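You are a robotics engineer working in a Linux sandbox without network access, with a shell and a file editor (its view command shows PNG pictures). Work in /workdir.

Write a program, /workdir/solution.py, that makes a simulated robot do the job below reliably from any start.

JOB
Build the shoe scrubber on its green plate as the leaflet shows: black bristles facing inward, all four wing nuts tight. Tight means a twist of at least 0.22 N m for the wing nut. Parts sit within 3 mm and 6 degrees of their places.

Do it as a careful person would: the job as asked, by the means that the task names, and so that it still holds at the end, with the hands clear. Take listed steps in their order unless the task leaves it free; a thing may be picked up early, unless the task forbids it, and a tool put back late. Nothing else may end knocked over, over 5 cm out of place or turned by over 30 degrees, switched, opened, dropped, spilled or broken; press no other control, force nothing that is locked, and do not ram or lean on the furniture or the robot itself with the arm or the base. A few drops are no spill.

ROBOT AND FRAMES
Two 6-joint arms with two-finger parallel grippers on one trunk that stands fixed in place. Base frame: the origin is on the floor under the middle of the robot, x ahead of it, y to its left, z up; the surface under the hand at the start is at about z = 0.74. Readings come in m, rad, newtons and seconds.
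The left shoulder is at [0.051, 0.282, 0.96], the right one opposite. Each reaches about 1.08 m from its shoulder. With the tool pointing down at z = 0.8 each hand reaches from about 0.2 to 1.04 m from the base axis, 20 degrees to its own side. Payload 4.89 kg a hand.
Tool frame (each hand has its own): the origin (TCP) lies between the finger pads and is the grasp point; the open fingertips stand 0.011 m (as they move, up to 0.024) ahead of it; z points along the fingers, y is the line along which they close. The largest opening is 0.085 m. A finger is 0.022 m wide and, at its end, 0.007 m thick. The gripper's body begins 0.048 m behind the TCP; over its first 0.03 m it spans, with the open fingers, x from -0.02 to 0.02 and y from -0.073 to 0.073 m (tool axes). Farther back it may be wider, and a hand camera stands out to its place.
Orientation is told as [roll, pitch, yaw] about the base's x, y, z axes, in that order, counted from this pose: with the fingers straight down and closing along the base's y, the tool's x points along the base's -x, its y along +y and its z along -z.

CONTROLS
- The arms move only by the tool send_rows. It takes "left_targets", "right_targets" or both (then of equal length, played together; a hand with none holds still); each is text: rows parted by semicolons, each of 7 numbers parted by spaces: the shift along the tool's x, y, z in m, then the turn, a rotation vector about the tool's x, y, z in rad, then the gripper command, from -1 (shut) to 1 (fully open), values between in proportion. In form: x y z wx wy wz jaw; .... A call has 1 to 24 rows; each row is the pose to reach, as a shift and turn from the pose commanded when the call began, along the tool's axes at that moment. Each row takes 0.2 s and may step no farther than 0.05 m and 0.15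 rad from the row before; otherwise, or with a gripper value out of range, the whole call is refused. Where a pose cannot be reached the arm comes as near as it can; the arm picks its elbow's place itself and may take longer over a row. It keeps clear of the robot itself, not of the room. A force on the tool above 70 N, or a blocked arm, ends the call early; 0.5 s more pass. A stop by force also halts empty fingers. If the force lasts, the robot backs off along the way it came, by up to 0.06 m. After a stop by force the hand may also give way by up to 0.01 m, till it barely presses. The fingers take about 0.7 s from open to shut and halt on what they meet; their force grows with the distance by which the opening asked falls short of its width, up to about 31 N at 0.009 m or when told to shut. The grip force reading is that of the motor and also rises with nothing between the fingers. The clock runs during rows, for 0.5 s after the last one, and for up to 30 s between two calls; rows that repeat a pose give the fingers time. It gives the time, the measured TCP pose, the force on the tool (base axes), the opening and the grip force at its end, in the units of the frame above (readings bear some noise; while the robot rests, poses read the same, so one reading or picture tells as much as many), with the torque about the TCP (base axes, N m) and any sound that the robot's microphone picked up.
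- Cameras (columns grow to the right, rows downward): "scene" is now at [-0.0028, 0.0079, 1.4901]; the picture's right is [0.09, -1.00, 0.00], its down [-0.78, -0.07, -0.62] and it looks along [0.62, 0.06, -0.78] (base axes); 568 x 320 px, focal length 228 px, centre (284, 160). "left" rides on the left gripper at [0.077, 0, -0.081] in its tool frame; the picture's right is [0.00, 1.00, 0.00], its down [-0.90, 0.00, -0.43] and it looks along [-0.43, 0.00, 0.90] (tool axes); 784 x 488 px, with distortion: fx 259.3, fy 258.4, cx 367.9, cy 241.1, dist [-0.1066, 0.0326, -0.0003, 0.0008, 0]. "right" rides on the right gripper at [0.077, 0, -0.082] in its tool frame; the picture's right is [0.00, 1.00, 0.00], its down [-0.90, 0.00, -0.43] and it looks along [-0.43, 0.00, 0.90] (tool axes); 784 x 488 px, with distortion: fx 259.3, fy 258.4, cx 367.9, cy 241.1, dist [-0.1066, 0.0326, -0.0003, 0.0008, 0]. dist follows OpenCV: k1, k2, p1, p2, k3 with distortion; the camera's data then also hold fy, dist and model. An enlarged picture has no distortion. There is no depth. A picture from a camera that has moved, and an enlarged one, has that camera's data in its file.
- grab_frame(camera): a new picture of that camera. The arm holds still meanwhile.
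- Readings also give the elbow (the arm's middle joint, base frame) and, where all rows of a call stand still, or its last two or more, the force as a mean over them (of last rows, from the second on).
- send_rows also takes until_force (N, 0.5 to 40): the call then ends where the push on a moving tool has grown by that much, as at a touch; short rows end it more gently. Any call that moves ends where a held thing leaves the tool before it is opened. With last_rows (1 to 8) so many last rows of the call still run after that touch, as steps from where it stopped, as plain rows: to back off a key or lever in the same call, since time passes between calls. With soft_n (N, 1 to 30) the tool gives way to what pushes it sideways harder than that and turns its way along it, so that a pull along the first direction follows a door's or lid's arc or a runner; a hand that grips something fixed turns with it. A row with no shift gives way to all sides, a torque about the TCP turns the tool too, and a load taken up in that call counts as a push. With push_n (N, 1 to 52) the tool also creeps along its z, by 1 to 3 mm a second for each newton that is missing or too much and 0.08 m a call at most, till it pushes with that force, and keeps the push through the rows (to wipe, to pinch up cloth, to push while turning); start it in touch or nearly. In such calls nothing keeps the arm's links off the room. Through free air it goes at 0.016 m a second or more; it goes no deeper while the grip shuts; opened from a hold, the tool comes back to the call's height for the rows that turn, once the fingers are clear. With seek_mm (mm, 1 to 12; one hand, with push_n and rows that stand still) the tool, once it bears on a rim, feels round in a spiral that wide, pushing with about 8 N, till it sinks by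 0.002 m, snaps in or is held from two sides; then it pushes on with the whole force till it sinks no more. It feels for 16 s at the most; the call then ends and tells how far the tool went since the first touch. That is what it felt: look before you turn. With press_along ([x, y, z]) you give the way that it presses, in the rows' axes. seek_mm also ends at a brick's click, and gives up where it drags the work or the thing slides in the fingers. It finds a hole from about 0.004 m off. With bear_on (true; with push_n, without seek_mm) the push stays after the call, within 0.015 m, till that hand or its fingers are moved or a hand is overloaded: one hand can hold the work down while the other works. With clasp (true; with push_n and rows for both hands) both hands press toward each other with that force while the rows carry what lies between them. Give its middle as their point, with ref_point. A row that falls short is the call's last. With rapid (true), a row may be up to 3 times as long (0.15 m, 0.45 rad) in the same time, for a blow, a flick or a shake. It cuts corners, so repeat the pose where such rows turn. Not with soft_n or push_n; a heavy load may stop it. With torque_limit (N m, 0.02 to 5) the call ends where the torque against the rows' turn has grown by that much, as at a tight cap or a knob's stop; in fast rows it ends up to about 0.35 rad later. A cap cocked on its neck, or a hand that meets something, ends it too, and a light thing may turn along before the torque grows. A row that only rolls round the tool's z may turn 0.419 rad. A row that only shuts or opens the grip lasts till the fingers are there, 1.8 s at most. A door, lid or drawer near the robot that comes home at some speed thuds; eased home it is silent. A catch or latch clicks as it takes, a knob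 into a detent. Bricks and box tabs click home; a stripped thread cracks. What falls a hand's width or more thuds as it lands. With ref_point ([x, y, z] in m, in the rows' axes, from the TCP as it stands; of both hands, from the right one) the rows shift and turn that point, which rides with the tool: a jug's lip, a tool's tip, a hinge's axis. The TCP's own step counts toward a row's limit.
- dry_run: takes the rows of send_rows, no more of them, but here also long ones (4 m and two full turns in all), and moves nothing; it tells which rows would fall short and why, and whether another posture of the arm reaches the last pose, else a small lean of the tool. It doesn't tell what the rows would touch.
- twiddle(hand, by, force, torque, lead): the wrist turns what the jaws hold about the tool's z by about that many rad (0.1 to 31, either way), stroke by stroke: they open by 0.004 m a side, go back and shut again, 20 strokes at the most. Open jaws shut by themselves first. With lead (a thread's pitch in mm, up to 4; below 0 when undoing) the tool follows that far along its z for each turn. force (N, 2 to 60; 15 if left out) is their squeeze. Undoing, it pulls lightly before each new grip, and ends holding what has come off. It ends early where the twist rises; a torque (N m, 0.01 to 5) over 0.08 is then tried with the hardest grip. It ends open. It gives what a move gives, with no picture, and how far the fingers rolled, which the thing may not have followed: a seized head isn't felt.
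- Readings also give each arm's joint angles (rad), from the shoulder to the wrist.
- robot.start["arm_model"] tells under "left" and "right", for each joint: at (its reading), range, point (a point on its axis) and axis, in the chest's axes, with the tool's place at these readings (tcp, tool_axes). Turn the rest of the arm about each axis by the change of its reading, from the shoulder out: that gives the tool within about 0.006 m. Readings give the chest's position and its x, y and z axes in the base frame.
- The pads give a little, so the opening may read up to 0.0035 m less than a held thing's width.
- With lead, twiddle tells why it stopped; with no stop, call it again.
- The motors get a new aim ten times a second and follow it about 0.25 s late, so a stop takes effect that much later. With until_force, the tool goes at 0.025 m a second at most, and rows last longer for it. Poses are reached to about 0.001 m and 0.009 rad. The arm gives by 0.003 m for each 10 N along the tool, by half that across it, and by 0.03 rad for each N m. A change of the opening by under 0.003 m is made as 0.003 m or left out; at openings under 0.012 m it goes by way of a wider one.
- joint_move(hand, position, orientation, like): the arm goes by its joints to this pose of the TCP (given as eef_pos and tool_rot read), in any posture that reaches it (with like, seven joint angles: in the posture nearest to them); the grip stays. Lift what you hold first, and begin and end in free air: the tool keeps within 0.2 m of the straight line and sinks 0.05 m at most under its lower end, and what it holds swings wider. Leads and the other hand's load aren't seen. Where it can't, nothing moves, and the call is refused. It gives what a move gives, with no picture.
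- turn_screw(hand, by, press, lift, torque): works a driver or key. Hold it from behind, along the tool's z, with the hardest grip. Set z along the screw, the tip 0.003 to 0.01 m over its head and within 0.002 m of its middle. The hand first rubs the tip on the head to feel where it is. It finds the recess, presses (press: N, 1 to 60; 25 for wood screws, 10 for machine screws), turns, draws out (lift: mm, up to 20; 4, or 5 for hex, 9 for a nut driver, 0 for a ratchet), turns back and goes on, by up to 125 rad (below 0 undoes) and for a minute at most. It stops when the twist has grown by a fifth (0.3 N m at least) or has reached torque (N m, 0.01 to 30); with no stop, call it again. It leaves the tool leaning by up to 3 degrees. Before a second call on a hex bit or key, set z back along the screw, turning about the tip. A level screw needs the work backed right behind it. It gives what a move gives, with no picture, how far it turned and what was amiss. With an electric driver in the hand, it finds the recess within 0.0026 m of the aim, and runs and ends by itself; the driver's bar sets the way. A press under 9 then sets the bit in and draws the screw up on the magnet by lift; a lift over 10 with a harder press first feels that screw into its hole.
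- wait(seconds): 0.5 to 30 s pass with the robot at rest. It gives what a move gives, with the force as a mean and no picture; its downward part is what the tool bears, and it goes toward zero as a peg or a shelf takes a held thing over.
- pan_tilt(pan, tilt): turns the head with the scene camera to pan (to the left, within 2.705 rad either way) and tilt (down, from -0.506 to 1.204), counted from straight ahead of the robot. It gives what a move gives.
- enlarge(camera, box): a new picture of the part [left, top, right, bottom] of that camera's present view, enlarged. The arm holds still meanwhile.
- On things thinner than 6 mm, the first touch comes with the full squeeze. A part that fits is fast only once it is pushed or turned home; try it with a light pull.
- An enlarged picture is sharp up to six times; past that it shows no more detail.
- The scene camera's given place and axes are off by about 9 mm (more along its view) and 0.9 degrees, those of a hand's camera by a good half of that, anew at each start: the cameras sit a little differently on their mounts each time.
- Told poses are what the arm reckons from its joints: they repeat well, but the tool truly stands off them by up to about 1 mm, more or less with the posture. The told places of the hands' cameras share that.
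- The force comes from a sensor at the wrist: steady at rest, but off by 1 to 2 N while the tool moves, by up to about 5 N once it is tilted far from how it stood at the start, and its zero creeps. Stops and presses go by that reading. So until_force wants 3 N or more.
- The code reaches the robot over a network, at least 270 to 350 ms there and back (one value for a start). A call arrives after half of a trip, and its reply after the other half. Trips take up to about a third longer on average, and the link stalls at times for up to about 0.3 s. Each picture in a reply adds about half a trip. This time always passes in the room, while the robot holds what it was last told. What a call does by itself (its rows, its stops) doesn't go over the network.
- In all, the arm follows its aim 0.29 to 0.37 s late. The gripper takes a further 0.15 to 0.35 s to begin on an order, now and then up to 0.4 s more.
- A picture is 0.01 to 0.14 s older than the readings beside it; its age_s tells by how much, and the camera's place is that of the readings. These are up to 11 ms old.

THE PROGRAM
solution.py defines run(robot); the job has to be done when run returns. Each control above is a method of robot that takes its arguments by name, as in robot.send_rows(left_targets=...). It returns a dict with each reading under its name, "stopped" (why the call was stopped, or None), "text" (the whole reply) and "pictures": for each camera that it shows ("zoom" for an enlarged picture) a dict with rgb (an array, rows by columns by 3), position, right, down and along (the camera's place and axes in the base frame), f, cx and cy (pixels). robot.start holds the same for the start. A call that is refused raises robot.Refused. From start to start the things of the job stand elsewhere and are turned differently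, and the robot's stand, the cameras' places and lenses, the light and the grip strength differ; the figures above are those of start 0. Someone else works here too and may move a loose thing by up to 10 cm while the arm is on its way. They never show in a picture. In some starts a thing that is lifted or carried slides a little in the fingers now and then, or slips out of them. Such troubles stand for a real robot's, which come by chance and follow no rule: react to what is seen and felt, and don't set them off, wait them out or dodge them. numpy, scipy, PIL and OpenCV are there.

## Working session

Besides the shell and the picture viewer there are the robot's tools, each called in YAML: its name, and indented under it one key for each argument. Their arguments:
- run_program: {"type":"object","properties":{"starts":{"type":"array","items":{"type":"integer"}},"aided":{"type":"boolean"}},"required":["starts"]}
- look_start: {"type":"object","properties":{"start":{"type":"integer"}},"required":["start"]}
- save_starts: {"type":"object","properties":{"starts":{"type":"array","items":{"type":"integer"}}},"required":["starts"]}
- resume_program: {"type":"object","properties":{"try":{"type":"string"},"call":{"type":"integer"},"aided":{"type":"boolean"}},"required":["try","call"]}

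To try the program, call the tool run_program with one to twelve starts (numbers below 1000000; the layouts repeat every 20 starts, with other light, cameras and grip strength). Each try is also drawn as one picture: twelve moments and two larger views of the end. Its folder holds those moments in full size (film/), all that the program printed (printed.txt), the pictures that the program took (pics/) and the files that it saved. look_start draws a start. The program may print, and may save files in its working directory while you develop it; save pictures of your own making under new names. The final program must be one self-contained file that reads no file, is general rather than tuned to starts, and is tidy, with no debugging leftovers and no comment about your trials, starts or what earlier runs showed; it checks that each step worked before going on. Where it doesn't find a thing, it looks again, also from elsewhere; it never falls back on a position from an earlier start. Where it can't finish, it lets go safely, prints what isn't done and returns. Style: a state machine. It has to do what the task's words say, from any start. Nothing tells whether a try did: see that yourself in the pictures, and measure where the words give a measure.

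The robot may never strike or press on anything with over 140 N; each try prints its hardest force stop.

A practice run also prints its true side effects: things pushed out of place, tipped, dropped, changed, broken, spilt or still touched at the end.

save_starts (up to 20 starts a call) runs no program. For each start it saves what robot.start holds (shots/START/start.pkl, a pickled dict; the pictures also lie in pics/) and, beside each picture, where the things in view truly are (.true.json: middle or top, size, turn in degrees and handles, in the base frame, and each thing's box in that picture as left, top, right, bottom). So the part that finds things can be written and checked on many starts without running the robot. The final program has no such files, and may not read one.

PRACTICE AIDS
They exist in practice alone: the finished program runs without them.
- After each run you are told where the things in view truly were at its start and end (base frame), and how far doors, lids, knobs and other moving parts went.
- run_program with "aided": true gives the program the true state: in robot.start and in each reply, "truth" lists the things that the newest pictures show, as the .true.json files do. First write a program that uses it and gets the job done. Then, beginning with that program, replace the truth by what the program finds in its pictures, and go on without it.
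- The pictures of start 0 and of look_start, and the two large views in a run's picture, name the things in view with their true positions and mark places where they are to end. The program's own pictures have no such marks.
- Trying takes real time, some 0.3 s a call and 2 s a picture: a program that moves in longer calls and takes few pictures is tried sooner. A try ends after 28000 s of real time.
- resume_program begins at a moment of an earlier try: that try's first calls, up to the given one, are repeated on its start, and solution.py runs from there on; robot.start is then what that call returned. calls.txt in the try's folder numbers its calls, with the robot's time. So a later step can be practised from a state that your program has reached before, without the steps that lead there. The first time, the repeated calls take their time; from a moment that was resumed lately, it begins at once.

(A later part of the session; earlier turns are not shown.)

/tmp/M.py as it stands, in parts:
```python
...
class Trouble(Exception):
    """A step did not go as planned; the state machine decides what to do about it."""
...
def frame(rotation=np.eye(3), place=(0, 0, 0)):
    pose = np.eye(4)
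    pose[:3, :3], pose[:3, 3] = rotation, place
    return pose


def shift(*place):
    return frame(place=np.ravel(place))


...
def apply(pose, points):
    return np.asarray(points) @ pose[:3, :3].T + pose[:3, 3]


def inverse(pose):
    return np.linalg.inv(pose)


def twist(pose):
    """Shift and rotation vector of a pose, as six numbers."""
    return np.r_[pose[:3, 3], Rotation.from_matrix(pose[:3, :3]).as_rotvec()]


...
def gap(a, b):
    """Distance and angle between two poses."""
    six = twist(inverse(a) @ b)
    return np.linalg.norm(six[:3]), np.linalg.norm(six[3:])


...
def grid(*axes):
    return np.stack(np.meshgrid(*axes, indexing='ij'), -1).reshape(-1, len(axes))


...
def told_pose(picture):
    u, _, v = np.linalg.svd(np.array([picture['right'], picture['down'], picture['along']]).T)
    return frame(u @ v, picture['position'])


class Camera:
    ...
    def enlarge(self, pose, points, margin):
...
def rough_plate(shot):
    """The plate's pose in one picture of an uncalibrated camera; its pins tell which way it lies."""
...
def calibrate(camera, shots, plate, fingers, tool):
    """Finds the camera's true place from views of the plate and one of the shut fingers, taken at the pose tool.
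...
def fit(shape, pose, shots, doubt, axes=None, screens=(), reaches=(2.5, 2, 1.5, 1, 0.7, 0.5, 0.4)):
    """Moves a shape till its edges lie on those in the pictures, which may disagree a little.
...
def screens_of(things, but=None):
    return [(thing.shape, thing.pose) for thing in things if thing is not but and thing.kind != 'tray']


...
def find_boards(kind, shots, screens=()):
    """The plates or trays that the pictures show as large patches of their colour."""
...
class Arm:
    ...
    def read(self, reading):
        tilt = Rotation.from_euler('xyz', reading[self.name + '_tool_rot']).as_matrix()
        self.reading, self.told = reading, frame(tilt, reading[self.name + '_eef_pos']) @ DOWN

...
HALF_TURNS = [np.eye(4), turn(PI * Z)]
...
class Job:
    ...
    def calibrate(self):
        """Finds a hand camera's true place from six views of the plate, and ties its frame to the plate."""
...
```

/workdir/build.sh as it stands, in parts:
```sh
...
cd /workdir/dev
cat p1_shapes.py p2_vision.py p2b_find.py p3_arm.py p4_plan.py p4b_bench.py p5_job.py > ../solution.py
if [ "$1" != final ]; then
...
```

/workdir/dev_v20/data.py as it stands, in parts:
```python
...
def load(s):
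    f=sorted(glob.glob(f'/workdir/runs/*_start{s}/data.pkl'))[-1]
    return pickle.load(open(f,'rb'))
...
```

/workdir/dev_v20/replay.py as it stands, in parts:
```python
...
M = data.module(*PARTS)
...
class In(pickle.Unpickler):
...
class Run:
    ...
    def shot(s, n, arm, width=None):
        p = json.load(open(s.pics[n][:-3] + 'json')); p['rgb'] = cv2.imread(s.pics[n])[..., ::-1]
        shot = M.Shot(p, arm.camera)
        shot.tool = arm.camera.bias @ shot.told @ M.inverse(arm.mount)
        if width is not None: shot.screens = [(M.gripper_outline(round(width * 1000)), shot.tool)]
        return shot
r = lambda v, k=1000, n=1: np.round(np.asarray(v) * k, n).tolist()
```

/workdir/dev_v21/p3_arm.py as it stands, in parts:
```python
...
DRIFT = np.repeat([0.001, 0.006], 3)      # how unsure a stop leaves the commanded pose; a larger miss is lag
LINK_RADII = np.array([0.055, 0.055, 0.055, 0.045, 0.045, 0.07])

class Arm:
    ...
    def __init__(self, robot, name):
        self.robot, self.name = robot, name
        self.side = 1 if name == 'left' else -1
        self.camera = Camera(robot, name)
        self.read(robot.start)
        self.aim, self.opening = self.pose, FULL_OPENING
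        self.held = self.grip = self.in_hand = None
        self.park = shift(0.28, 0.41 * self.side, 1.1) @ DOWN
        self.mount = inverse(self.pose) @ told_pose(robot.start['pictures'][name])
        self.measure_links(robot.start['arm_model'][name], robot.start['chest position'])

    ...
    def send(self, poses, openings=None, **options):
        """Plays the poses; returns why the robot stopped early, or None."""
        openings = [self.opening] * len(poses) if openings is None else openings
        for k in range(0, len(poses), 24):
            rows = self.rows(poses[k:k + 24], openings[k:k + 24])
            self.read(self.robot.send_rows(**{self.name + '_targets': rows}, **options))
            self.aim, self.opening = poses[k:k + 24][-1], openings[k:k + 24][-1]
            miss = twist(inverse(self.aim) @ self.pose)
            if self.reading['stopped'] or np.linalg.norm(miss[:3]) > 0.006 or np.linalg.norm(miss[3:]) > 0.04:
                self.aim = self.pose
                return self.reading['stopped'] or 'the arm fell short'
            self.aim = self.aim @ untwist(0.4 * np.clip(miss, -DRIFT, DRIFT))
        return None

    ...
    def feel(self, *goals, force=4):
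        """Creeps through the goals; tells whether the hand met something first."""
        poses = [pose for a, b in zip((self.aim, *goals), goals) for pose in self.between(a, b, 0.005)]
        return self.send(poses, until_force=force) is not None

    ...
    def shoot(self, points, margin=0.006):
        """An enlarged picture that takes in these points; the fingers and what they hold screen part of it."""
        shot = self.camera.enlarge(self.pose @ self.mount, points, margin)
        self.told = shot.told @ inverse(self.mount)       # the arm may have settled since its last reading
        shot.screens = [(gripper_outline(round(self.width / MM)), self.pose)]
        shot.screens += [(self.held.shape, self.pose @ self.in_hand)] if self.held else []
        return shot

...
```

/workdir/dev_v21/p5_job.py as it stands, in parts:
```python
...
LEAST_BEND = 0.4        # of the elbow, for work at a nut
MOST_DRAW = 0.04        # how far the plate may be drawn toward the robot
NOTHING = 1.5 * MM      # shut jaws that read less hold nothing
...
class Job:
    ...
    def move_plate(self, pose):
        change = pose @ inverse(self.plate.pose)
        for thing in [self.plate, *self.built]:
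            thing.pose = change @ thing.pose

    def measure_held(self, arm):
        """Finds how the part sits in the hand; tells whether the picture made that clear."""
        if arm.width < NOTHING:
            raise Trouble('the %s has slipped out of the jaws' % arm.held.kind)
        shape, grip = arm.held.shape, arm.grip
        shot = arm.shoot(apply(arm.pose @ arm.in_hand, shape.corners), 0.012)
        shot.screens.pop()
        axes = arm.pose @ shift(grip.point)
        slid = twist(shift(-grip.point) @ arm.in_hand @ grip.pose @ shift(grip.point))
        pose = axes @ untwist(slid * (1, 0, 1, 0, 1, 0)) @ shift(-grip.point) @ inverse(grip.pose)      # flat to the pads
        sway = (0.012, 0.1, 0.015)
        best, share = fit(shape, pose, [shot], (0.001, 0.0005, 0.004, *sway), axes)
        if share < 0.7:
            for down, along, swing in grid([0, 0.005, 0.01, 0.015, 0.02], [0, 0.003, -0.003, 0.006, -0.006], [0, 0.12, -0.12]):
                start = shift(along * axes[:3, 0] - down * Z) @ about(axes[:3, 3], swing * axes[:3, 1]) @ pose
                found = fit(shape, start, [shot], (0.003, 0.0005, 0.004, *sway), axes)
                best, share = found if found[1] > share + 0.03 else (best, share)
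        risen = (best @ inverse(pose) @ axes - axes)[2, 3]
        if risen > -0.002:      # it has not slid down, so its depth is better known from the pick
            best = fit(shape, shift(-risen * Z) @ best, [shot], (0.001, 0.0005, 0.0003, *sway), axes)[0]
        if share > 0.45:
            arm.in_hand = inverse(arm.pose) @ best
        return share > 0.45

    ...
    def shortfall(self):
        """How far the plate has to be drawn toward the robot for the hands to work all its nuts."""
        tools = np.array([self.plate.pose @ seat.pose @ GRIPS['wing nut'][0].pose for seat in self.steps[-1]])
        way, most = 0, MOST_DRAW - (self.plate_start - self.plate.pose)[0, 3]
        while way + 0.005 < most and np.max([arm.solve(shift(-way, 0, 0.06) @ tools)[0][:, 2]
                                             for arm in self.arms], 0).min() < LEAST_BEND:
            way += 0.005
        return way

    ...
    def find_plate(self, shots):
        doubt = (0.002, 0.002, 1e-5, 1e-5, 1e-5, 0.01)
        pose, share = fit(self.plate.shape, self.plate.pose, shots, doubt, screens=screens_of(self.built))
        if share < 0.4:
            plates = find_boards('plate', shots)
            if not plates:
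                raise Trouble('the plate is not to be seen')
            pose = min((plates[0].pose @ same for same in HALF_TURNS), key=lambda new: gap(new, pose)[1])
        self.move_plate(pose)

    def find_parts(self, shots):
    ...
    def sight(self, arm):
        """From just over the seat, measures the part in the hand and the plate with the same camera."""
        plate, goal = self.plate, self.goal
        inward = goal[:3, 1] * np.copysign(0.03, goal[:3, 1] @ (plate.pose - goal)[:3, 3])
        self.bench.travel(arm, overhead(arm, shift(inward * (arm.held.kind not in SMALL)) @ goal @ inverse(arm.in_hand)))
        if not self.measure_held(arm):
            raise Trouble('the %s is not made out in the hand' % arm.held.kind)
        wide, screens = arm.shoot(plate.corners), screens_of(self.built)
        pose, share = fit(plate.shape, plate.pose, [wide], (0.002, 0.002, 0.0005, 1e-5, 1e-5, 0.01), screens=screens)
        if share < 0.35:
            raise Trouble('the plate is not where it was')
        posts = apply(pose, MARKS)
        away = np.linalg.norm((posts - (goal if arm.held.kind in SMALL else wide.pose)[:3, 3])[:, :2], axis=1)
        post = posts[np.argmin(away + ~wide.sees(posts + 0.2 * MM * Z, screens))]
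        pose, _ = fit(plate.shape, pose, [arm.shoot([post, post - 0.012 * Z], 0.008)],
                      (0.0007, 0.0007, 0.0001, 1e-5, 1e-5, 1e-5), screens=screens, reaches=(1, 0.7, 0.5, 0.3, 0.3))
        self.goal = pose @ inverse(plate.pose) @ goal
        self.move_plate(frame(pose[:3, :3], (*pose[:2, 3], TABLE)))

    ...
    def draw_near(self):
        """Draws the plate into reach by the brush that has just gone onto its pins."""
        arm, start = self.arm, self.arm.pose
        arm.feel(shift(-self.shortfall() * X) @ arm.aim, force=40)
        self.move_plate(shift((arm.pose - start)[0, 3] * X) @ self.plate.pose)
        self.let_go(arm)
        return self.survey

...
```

```bash
cd /workdir/dev; cat > t28.py <<'E'
from replay import *
import re
rows = []
for d in sorted(glob.glob('/workdir/runs/02[03]_start*')):
    name = os.path.basename(d); R = Run(name); data_ = {'left': [], 'right': []}
    for n, f in sorted(R.pickles.items()):
        if n not in R.pics: continue
        job = In(open(f, 'rb')).load()
        for arm in job.arms:
            cam = arm.told @ arm.mount; pic = arm.told.copy(); arm.read(arm.reading)
            if np.abs(pic - arm.told).max() > 1e-9: data_[arm.name].append((arm.told.copy(), cam))
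    job = R.job(min(R.pickles))
    nums = sorted(k for k in R.pics if k <= min(R.pickles))[1:]; half = len(nums) // 2
    truth = [t for t in json.load(open(glob.glob('/workdir/shots/%d/pics/*scene*.true.json' % (int(name[9:]) % 20))[0])) if 'plate' in t['name']][0]['centre']
    for arm, ks in zip(job.arms, (nums[:half], nums[half:])):
        D = data_[arm.name]
        if len(D) < 3: continue
        t0 = M.shift(0.5, 0, 1.1) @ M.DOWN; D = D + [(t0, t0 @ arm.mount)] * 2
        A = np.vstack([np.c_[t[:2, :2], np.eye(2)] for t, c in D]); b = np.concatenate([(c - t)[:2, 3] - t[:2, 2] * -0.0817 for t, c in D])
        v = np.linalg.lstsq(A, b, rcond=None)[0]
        e = np.mean([c[:3, 3] - M.apply(t, (0.077, 0, -0.0817)) for t, c in D[:-2]], 0)
        rot = np.mean([M.twist(M.inverse(t) @ c)[3:] for t, c in D[:-2]], 0)
        out = []
        for mount in (arm.mount, M.frame(arm.mount[:3, :3], (0.077, 0, -0.0817))):
            arm.mount = mount; arm.camera.fix = np.eye(4); arm.camera.bias = np.eye(4)
            fingers = R.shot(ks[0], arm, 0); shots = [R.shot(k, arm, 0.085) for k in ks[2:]]
            plate = M.rough_plate(R.shot(ks[1], arm, 0.085))
            plate, misfit = M.calibrate(arm.camera, shots, plate, fingers, fingers.tool); out.append(r(misfit, 1000, 2))
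        err = plate[:3, 3] - (*truth[:2], 0.74); rows.append(np.r_[e, err, rot])
        print(name, arm.name[0], 'm', r(v[:2]), 'res', r(np.std(A @ v - b), 1000, 2), 'e', r(e), 'plate err', r(err), 'misfit', out)
rows = np.array(rows)
for k in range(3): print(np.polyfit(rows[:, k], rows[:, 3 + k], 1) * (1, 1000), r(rows[:, k].std()), r(rows[:, 3 + k].std()), r((rows[:, 3 + k] - rows[:, k]).std()))
print(r(rows[:, :3].mean(0), 1000, 2), r(rows[:, 6:].mean(0)), r(rows[:, 6:].std(0)))
E
python t28.py
```

```text
Traceback (most recent call last):
  File "/workdir/dev/t28.py", line 14, in <module>
    truth = [t for t in json.load(open(glob.glob('/workdir/shots/%d/pics/*scene*.true.json' % (int(name[9:]) % 20))[0])) if 'plate' in t['name']][0]['centre']
                                                                                                                                       ~^^^^^^^^
TypeError: string indices must be integers, not 'str'
```

```bash
cd /workdir/dev; sed -i "s/'\/workdir\/shots\/%d\/pics\/\*scene\*.true.json' % (int(name\[9:\]) % 20))\[0\])) if/'\/workdir\/shots\/%d\/pics\/*scene*.true.json' % (int(name[9:]) % 20))[0]))['things'] if/" t28.py; python t28.py
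```

```text
020_start14 l m [76.8, -0.2] res 0.06 e [-0.7, 0.5, 0.8] plate err [0.1, 0.6, 1.1] misfit [0.27, 0.3]
020_start14 r m [76.9, 0.1] res 0.2 e [1.8, -0.9, -0.4] plate err [2.5, -1.4, 0.2] misfit [0.39, 0.26]
020_start19 l m [76.7, 0.3] res 0.16 e [-0.5, 0.4, 0.6] plate err [-0.2, 0.3, 0.6] misfit [0.3, 0.29]
020_start19 r m [76.8, 0.3] res 0.16 e [1.4, -0.7, -0.4] plate err [2.1, -0.2, 0.1] misfit [0.22, 0.25]
020_start23 l m [77.2, 0.1] res 0.14 e [-0.1, -0.5, 0.5] plate err [-0.9, -0.4, 1.7] misfit [0.34, 0.32]
020_start23 r m [76.8, 0.1] res 0.15 e [0.5, 1.3, -0.4] plate err [-0.6, 0.8, -0.1] misfit [0.43, 0.36]
020_start24 l m [76.7, 0.0] res 0.15 e [-0.4, -0.5, 0.8] plate err [-0.1, -0.1, 0.8] misfit [0.29, 0.23]
020_start24 r m [77.0, 0.2] res 0.21 e [1.4, 1.3, -0.5] plate err [1.4, 1.8, -0.3] misfit [0.38, 0.29]
020_start27 l m [76.9, 0.1] res 0.18 e [-0.5, -0.3, 0.6] plate err [-0.6, -1.0, 0.7] misfit [0.26, 0.22]
020_start27 r m [76.7, -0.3] res 0.27 e [1.2, 0.8, -0.4] plate err [1.3, 0.3, -0.0] misfit [0.33, 0.26]
020_start28 l m [77.0, -0.1] res 0.14 e [0.1, 0.6, 0.5] plate err [0.2, 0.3, 0.9] misfit [0.34, 0.29]
020_start28 r m [76.6, 0.5] res 0.12 e [0.1, -1.3, -0.4] plate err [0.5, -1.2, -0.1] misfit [0.39, 0.21]
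020_start33 l m [77.0, -0.1] res 0.14 e [-0.3, 0.6, 0.6] plate err [0.0, 0.9, 0.7] misfit [0.23, 0.19]
020_start33 r m [76.8, 0.3] res 0.22 e [1.0, -1.1, -0.4] plate err [0.4, -0.6, -0.3] misfit [0.37, 0.27]
020_start38 l m [76.8, 0.1] res 0.15 e [-0.3, 0.7, 0.8] plate err [-0.8, 0.7, 1.2] misfit [0.3, 0.28]
020_start38 r m [76.9, 0.2] res 0.15 e [0.6, -1.6, -0.5] plate err [-0.2, -1.0, -0.8] misfit [0.45, 0.31]
020_start40 l m [76.9, 0.2] res 0.14 e [0.2, 0.8, 0.7] plate err [0.7, 0.8, 0.9] misfit [0.31, 0.28]
020_start40 r m [76.9, 0.1] res 0.22 e [-0.1, -1.4, -0.4] plate err [-0.0, -1.5, -0.3] misfit [0.52, 0.37]
023_start42 l m [76.8, -0.2] res 0.13 e [-0.4, -0.4, 0.5] plate err [-0.2, -0.5, 1.1] misfit [0.3, 0.22]
023_start42 r m [76.9, 0.2] res 0.12 e [1.4, 0.8, -0.5] plate err [1.1, 0.2, -0.5] misfit [0.27, 0.31]
023_start45 l m [77.0, -0.4] res 0.16 e [0.9, 0.3, 0.8] plate err [1.2, -0.6, 1.0] misfit [0.26, 0.27]
023_start45 r m [76.8, 0.2] res 0.15 e [-1.6, -0.3, -0.5] plate err [-1.9, -0.1, 0.5] misfit [0.27, 0.25]
023_start46 l m [76.9, 0.5] res 0.09 e [-0.1, -0.6, 0.8] plate err [-0.6, -1.0, 1.1] misfit [0.32, 0.28]
023_start46 r m [76.9, -0.0] res 0.2 e [0.3, 1.7, -0.5] plate err [-0.3, 2.1, -0.6] misfit [0.41, 0.24]
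023_start47 l m [77.0, 0.0] res 0.15 e [-0.3, -0.3, 0.6] plate err [-0.6, -0.8, 0.7] misfit [0.36, 0.31]
023_start47 r m [76.9, 0.1] res 0.2 e [1.0, 1.0, -0.4] plate err [0.4, 0.6, 0.2] misfit [0.39, 0.26]
023_start49 l m [77.0, 0.2] res 0.12 e [0.1, 0.6, 0.5] plate err [-0.7, 0.2, 1.1] misfit [0.18, 0.19]
023_start49 r m [76.9, -0.1] res 0.17 e [0.2, -1.2, -0.4] plate err [-0.9, -1.4, -0.6] misfit [0.45, 0.28]
023_start50 l m [77.0, 0.2] res 0.15 e [0.5, 0.4, 0.5] plate err [0.6, 0.3, 1.1] misfit [0.37, 0.36]
023_start50 r m [76.8, 0.1] res 0.14 e [-0.9, -0.7, -0.4] plate err [-1.4, -0.9, -0.3] misfit [0.36, 0.33]
023_start52 l m [77.0, -0.0] res 0.11 e [-0.5, 0.6, 0.7] plate err [-0.6, 0.6, 1.4] misfit [0.26, 0.2]
023_start52 r m [76.9, -0.0] res 0.22 e [1.4, -1.2, -0.4] plate err [1.1, -0.6, 0.4] misfit [0.25, 0.19]
023_start58 l m [76.9, -0.2] res 0.13 e [0.6, 0.0, 0.4] plate err [1.4, 0.3, 0.7] misfit [0.37, 0.37]
023_start58 r m [76.8, 0.1] res 0.19 e [-1.1, -0.1, -0.4] plate err [-0.1, -0.5, 0.4] misfit [0.41, 0.41]
[ 0.97706496 -0.06094589] 0.8 1.0 0.6
[ 0.88967621 -0.06317127] 0.9 0.9 0.4
[1.03020394 0.33220537] 0.5 0.6 0.3
[0.2, -0.02, 0.1] [-348.5, -348.8, 1542.8] [1.1, 1.0, 1.2]
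```

```bash
cd /workdir; cat > solution.py <<'E'
import numpy as np
def run(robot):
    def show(tag, o): print(tag, o.get('clock'), o.get('right_eef_pos'), o.get('right_tool_rot'))
    for rows in ('0.03 0 0 0 0 0.13 1; 0.06 0 0 0 0 0.26 1; 0.09 0 0 0 0 0.39 1', '0 0.035 0 0 0 0 1; 0 0.07 0 0 0 0 1', '0 0 0.035 0 0 0 1; 0 0 0.07 0 0 0 1', '0 -0.03 0 0 0 0 1', '0 0 0 0 0.13 0 1;0 0 0 0 0.26 0 1'):
        show('send', robot.send_rows(right_targets=rows))
        o = robot.enlarge(camera='right', box=[100, 100, 400, 300]); show('zoom', o)
        print(sorted(o), o['pictures']['zoom']['position']) if rows[0:3] == '0.0' else print(o['pictures']['zoom']['position'])
        show('wait', robot.wait(seconds=0.5))
        o = robot.enlarge(camera='right', box=[100, 100, 400, 300]); print(o['pictures']['zoom']['position'])
E
```

```text
(no output)
```

run_program:
  starts: [45]
  aided: true

```text
start 45: the program ran to its end; ended at 19 s after 20 calls; force stops 0; side effects: none; picture: runs/025_start45/film.png
truly, at the start (base frame, m): green scrubber plate middle [0.735, -0.046, 0.789], turned -91.0 degrees; red bottom brush middle [0.778, 0.133, 0.769], turned -86.0 degrees; red bottom brush middle [0.774, 0.197, 0.769], turned -86.0 degrees; red bottom brush middle [0.769, 0.261, 0.769], turned -86.0 degrees; scraper bar middle [0.847, 0.357, 0.766], turned -160.0 degrees; black side brush middle [0.772, -0.245, 0.764], turned -102.0 degrees; scraper bar middle [0.77, -0.42, 0.766], turned 0.0 degrees; black side brush middle [0.872, -0.366, 0.764], turned 91.0 degrees; spacer sleeve middle [0.582, 0.196, 0.749], turned 93.0 degrees; spacer sleeve middle [0.664, 0.296, 0.764], turned -175.0 degrees; spacer sleeve middle [0.582, 0.176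, 0.749], turned 98.0 degrees; spacer sleeve middle [0.636, 0.128, 0.764], turned -86.0 degrees; wing nut middle [0.57, -0.284, 0.748], turned -92.0 degrees; wing nut middle [0.553, -0.456, 0.748], turned 46.0 degrees; wing nut middle [0.534, -0.228, 0.748], turned -81.0 degrees; wing nut middle [0.612, -0.46, 0.748], turned -176.0 degrees
truly, at the end (base frame, m): green scrubber plate middle [0.735, -0.046, 0.789], turned -91.0 degrees; red bottom brush middle [0.778, 0.133, 0.769], turned -86.0 degrees; red bottom brush middle [0.774, 0.197, 0.769], turned -86.0 degrees; red bottom brush middle [0.769, 0.261, 0.769], turned -86.0 degrees; scraper bar middle [0.847, 0.357, 0.766], turned -160.0 degrees; black side brush middle [0.772, -0.245, 0.764], turned -102.0 degrees; scraper bar middle [0.77, -0.42, 0.766], turned 0.0 degrees; black side brush middle [0.872, -0.366, 0.764], turned 91.0 degrees; spacer sleeve middle [0.582, 0.196, 0.749], turned 93.0 degrees; spacer sleeve middle [0.664, 0.296, 0.764], turned -175.0 degrees; spacer sleeve middle [0.582, 0.176, 0.749], turned 98.0 degrees; spacer sleeve middle [0.636, 0.128, 0.764], turned -86.0 degrees; wing nut middle [0.57, -0.284, 0.748], turned -92.0 degrees; wing nut middle [0.553, -0.456, 0.748], turned 46.0 degrees; wing nut middle [0.534, -0.228, 0.748], turned -81.0 degrees; wing nut middle [0.612, -0.46, 0.748], turned -176.0 degrees
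send 1.4 [0.5372, -0.3084, 1.0415] [0.002, -0.001, -0.387]
zoom None None None
['2.22 times; it has an f, cx and cy of its own', 'pictures', 'stopped', 'text', 'truth'] [ 0.4642 -0.2799  1.1227]
wait 3.3 [0.5374, -0.3084, 1.0416] [0.002, 0.0, -0.386]
[ 0.4642 -0.2799  1.1228]
send 5.2 [0.5629, -0.2439, 1.0417] [-0.002, 0.0, -0.387]
zoom None None None
[ 0.49   -0.215   1.1229]
wait 7.3 [0.5629, -0.2438, 1.0417] [0.002, 0.0, -0.386]
[ 0.49   -0.2151  1.1229]
send 9.2 [0.5635, -0.244, 0.971] [0.0, 0.002, -0.386]
zoom None None None
[ 0.4903 -0.2153  1.0527]
wait 11.1 [0.5634, -0.244, 0.9715] [0.002, 0.0, -0.386]
[ 0.4903 -0.2153  1.0528]
send 12.8 [0.5526, -0.2717, 0.9712] [0.003, 0.0, -0.387]
zoom None None None
[ 0.4792 -0.2426  1.0531]
wait 14.8 [0.5523, -0.2715, 0.9714] [0.002, 0.0, -0.386]
[ 0.4792 -0.2426  1.0531]
send 16.7 [0.5523, -0.2711, 0.9723] [0.0, 0.255, -0.386]
zoom None None None
[ 0.5004 -0.2514  1.0697]
wait 18.6 [0.5521, -0.2713, 0.9714] [-0.002, 0.255, -0.386]
[ 0.5005 -0.2514  1.0696]
```

```bash
cd /workdir/dev; cat > sub.py <<'E'
def sub(path, *pairs):
    s = open(path).read()
    for a, b in pairs:
        assert s.count(a) == 1, (path, a, s.count(a))
        s = s.replace(a, b)
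    open(path, 'w').write(s)
E
python - <<'E'
from sub import sub
sub('p3_arm.py',
 ("LINK_RADII = ", "CAMERA_PLACE = (0.077, 0, -0.0817)      # in the tool's frame\nLINK_RADII = "),
 ("""        self.mount = inverse(self.pose) @ told_pose(robot.start['pictures'][name])
""", """        eye = told_pose(robot.start['pictures'][name])
        self.mount = frame((inverse(self.pose) @ eye)[:3, :3], CAMERA_PLACE)
        self.stray = (eye - self.pose @ self.mount)[:3, 3]      # of the camera's told place from the tool's reading
"""),
 ("""        self.told = shot.told @ inverse(self.mount)       # the arm may have settled since its last reading
""", """        self.stray += (0.6, 0.6, 0.1) * ((shot.told @ inverse(self.mount) - self.told)[:3, 3] - self.stray)
        shot.told = shift(-self.stray) @ shot.told
        self.told = shot.told @ inverse(self.mount)       # steadier than the reading at the end of a move
"""),
 ("""            if self.reading['stopped'] or np.linalg.norm(miss[:3]) > 0.006 or np.linalg.norm(miss[3:]) > 0.04:
                self.aim = self.pose
                return""", """            if self.reading['stopped'] or np.linalg.norm(miss[:3]) > 0.006 or np.linalg.norm(miss[3:]) > 0.04:
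                if self.reading['stopped'] or np.linalg.norm(self.force) < 10:      # else it only gives under a load
                    self.aim = self.pose
                return"""))
sub('replay.py', ("        shot.tool =", "        shot.told = M.shift(-getattr(arm, 'stray', np.zeros(3))) @ shot.told\n        shot.tool ="))
sub('p5_job.py',
 ("""        arm.feel(shift(-self.shortfall() * X) @ arm.aim, force=40)
""", """        arm.feel(shift(-(self.shortfall() + 0.008) * X) @ arm.aim, force=40)      # the arm gives by about so much
        arm.send([arm.pose] * 2)
"""),
 ("MOST_DRAW = 0.04 ", "MOST_DRAW = 0.035"),
 ("way + 0.005 < most", "way + 0.005 <= most"),
 ("""        doubt = (0.002, 0.002, 1e-5, 1e-5, 1e-5, 0.01)
        pose, share = fit(self.plate.shape, self.plate.pose, shots, doubt, screens=screens_of(self.built))
        if share < 0.4:
            plates = find_boards('plate', shots)
            if not plates:
                raise Trouble('the plate is not to be seen')
            pose = min((plates[0].pose @ same for same in HALF_TURNS), key=lambda new: gap(new, pose)[1])
        self.move_plate(pose)
""", """        pose, share = self.fit_plate(self.plate.pose, shots, 1e-5)
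        for plate in find_boards('plate', shots) if share < 0.55 else ():
            rough = min((plate.pose @ same for same in HALF_TURNS), key=lambda new: gap(new, pose)[1])
            pose, share = max((pose, share), self.fit_plate(rough, shots, 1e-5), key=lambda pair: pair[1])
        if share < 0.35:
            raise Trouble('the plate is not to be seen')
        self.move_plate(pose)
"""),
 ("""    def measure_held(self, arm):""", """    def fit_plate(self, rough, shots, rise):
        \"\"\"The plate's pose in the pictures and how well they bear it out; a poor match is tried anew from all round.\"\"\"
        screens = [(thing.shape, rough @ inverse(self.plate.pose) @ thing.pose) for thing in self.built]
        best = rough, 0
        for way in sorted(grid(*[np.arange(-2, 3) * 0.0035] * 2, [0]), key=np.linalg.norm):
            found = fit(self.plate.shape, shift(way) @ rough, shots, (0.002, 0.002, rise, 1e-5, 1e-5, 0.01), screens=screens)
            best = found if found[1] > best[1] + 0.05 else best
            if best[1] > 0.55:
                break
        return best

    def measure_held(self, arm):"""),
 ("""        pose, share = fit(plate.shape, plate.pose, [wide], (0.002, 0.002, 0.0005, 1e-5, 1e-5, 0.01), screens=screens)
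""", """        pose, share = self.fit_plate(plate.pose, [wide], 0.0005)
"""))
E
cd /workdir; for s in runs/02[03]_start*; do [ $s = runs/023_start47 ] && continue; grep -A1 "^  held" $s/log.txt | grep "plate share" | awk '{print $3}'; done | sort | uniq -c | awk '{printf "%s:%s ", $2, $1}'; echo; for s in runs/02[03]_start*; do grep -A8 "^survey" $s/log.txt | grep "plate share" | awk '{print $3}'; done | sort | uniq -c | awk '{printf "%s:%s ", $2, $1}'; echo; n=$(grep -n "side brush is not home" runs/023_start58/log.txt | head -1 | cut -d: -f1); sed -n "$((n-14)),\$p" runs/023_start58/log.txt | grep -v "^    [a-z]\|  room\|^    #.*push_n" | cut -c1-170 | grep -v "feel from.*False" | sed -n 1,50p
```

```text
0.42:1 0.53:1 0.54:1 0.55:3 0.56:2 0.57:4 0.58:2 0.59:2 0.60:2 0.61:1 0.62:5 0.63:6 0.64:6 0.65:12 0.66:11 0.67:7 0.68:11 0.69:14 0.70:13 0.71:19 0.72:14 0.73:21 0.74:10 0.75:17 0.76:16 0.77:15 0.78:16 0.79:19 0.80:25 0.81:25 0.82:20 0.83:25 0.84:27 0.85:25 0.86:27 0.87:19 0.88:19 0.89:5 0.90:9 0.91:10 0.92:4 0.93:1 
0.17:1 0.24:2 0.25:1 0.30:1 0.33:1 0.35:1 0.37:3 0.43:3 0.44:1 0.45:1 0.46:1 0.47:1 0.48:2 0.49:1 0.58:1 0.64:1 0.66:1 0.68:1 0.69:1 0.70:1 0.71:7 0.72:2 0.73:6 0.74:5 0.75:7 0.76:7 0.77:7 0.78:6 0.79:6 0.80:8 0.81:13 0.82:6 0.83:10 0.84:3 0.85:8 0.86:5 0.87:2 0.88:1 0.90:2 
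carry #569 t=1335 cpu=105 mem=342
insert #569 t=1335 cpu=106 mem=342
  held True share 0.97 off [-0.1, 0.0, 0.5, 1.5, -2.3, -0.3] w 53.1 at [559.0, -33.0, 878.0] tilt 0 err [1.2, 0.1, -0.4] true tilt 0
  plate share 0.80 moved [0.7] [0.3, 0.5, -0.0] at [608.0, -45.0, 788.0] tilt 0 err [1.3, 0.7, -1.3] true tilt 0
  plate share 0.80 moved [-0.0] [0.1, -0.1, 0.0] at [608.0, -45.0, 788.0] tilt 0 err [1.4, 0.6, -1.3] true tilt 0
  feel from [0.4, -0.2, -75.3, -1.5, 1.7, -0.5] to [0.2, -0.2, -31.2, -3.5, 1.7, -0.5] True [-0.4, 0.3, -1.0]
  feel from [0.2, -0.2, -31.2, -3.5, 1.7, -0.5] to [1.1, -0.5, -25.8, -1.5, -7.3, -1.5] True [-0.4, -0.9, -9.4]
  feel from [0.2, -0.1, 50.0, 0.0, -0.0, 0.0] to [-0.1, -0.2, 48.6, 1.0, 3.0, -1.0] True [-0.1, -1.0, -0.7]
  jaws 72.8 73.3
verify #579 t=1354 cpu=106 mem=342
  jaws 85.2 85.3
  settle side brush q 0.95 moved [-1.5, 0.4, 1.2] at [530.0, -26.0, 830.0] tilt 3 err [1.1, 0.4, 1.2] true tilt 4
  settle side brush q 0.95 moved [-0.9, 0.5, 0.4] at [531.0, -26.0, 829.0] tilt 4 err [1.5, 0.2, 0.4] true tilt 4
  TROUBLE the side brush is not home
recover #584 t=1363 cpu=107 mem=342
choose #589 t=1372 cpu=107 mem=342
survey #589 t=1372 cpu=107 mem=342
  plate share 0.74 moved [-0.5] [0.2, -0.1, -0.0] at [609.0, -46.0, 788.0] tilt 0 err [1.6, 0.4, -1.3] true tilt 0
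choose #608 t=1411 cpu=110 mem=342
  plan side brush [531.0, -26.0, 829.0] price 29.1 right  tool z [0.02, 0.07, -1.0] lean 0
inspect #608 t=1411 cpu=111 mem=342
  examine side brush q 0.96 moved 0.1 at [531.0, -26.0, 829.0] tilt 4 err [1.9, 0.4, -0.2] true tilt 4
  plan side brush [531.0, -26.0, 829.0] price 29.1 right  tool z [0.02, 0.07, -1.0] lean 0
pick #612 t=1425 cpu=113 mem=342
  jaws 85.2 85.3
  settle side brush q 0.95 moved [-0.3, 0.0, 0.0] at [531.0, -26.0, 829.0] tilt 4 err [1.5, 0.4, -0.1] true tilt 4
  jaws 72.8 73.3
  jaws 0 52.7
  feel from [1.0, -0.7, 14.5, 1.9, 1.2, 0.9] to [1.0, -0.4, 14.1, 2.1, 1.2, 3.9] True [2.1, 0.3, -0.2]
  TROUBLE the side brush does not come up
recover #619 t=1441 cpu=113 mem=342
carry #623 t=1449 cpu=113 mem=342
set_down #623 t=1449 cpu=113 mem=342
  held True share 0.97 off [1.1, -0.0, 0.8, 0.9, -5.4, -1.7] w 52.7 at [357.0, -32.0, 879.0] tilt 0 err [1.2, 0.8, -0.4] true tilt 1
  feel from [1.2, -0.1, -143.0, -3.7, -0.3, -0.1] to [0.6, 0.0, -28.8, -1.7, -1.2, -2.1] True [-0.6, -0.1, 2.6]
  jaws 72.8 73.3
choose #629 t=1465 cpu=115 mem=342
survey #629 t=1465 cpu=115 mem=342
  jaws 85.2 85.3
  plate share 0.80 moved [0.1] [-0.2, 0.1, -0.0] at [608.0, -45.0, 788.0] tilt 0 err [1.4, 0.6, -1.3] true tilt 0
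choose #648 t=1503 cpu=117 mem=342
  plan side brush [358.0, -32.0, 754.0] price 1.8 left  tool z [-0.0, -0.0, -1.0] lean 0
inspect #648 t=1503 cpu=118 mem=342
  examine side brush q 0.97 moved 0.5 at [358.0, -32.0, 754.0] tilt 0 err [0.9, -0.4, -0.6] true tilt 0
  plan side brush [358.0, -32.0, 754.0] price 1.8 left  tool z [0.0, -0.0, -1.0] lean 0
pick #653 t=1518 cpu=119 mem=342
  jaws 85.2 85.3
  settle side brush q 0.98 moved [-0.1, 0.1, 0.1] at [358.0, -32.0, 754.0] tilt 0 err [0.8, -0.4, -0.5] true tilt 0
  jaws 72.8 73.3
  jaws 0 52.7
```

```bash
cd /workdir; cat build.sh; wc -l dev/p*.py dev/dbg.py; ls runs | tail -15
```

```text
#!/bin/bash
# build.sh [final | dev [STOP dict] [resume pickle]]
cd /workdir/dev
cat p1_shapes.py p2_vision.py p2b_find.py p3_arm.py p4_plan.py p4b_bench.py p5_job.py > ../solution.py
if [ "$1" != final ]; then
  echo "STOP = dict($2); RESUME = '$3'" >> ../solution.py; cat dbg.py >> ../solution.py
  [ -n "$4" ] && cat $4 >> ../solution.py
fi
python -m py_compile ../solution.py
   260 dev/p1_shapes.py
   362 dev/p2_vision.py
   240 dev/p2b_find.py
   175 dev/p3_arm.py
   157 dev/p4_plan.py
   176 dev/p4b_bench.py
   545 dev/p5_job.py
   127 dev/dbg.py
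  2042 total
021_start18
022_start19
022_start27
022_start33
022_start40
023_start42
023_start45
023_start46
023_start47
023_start49
023_start50
023_start52
023_start58
024_start45
025_start45
```

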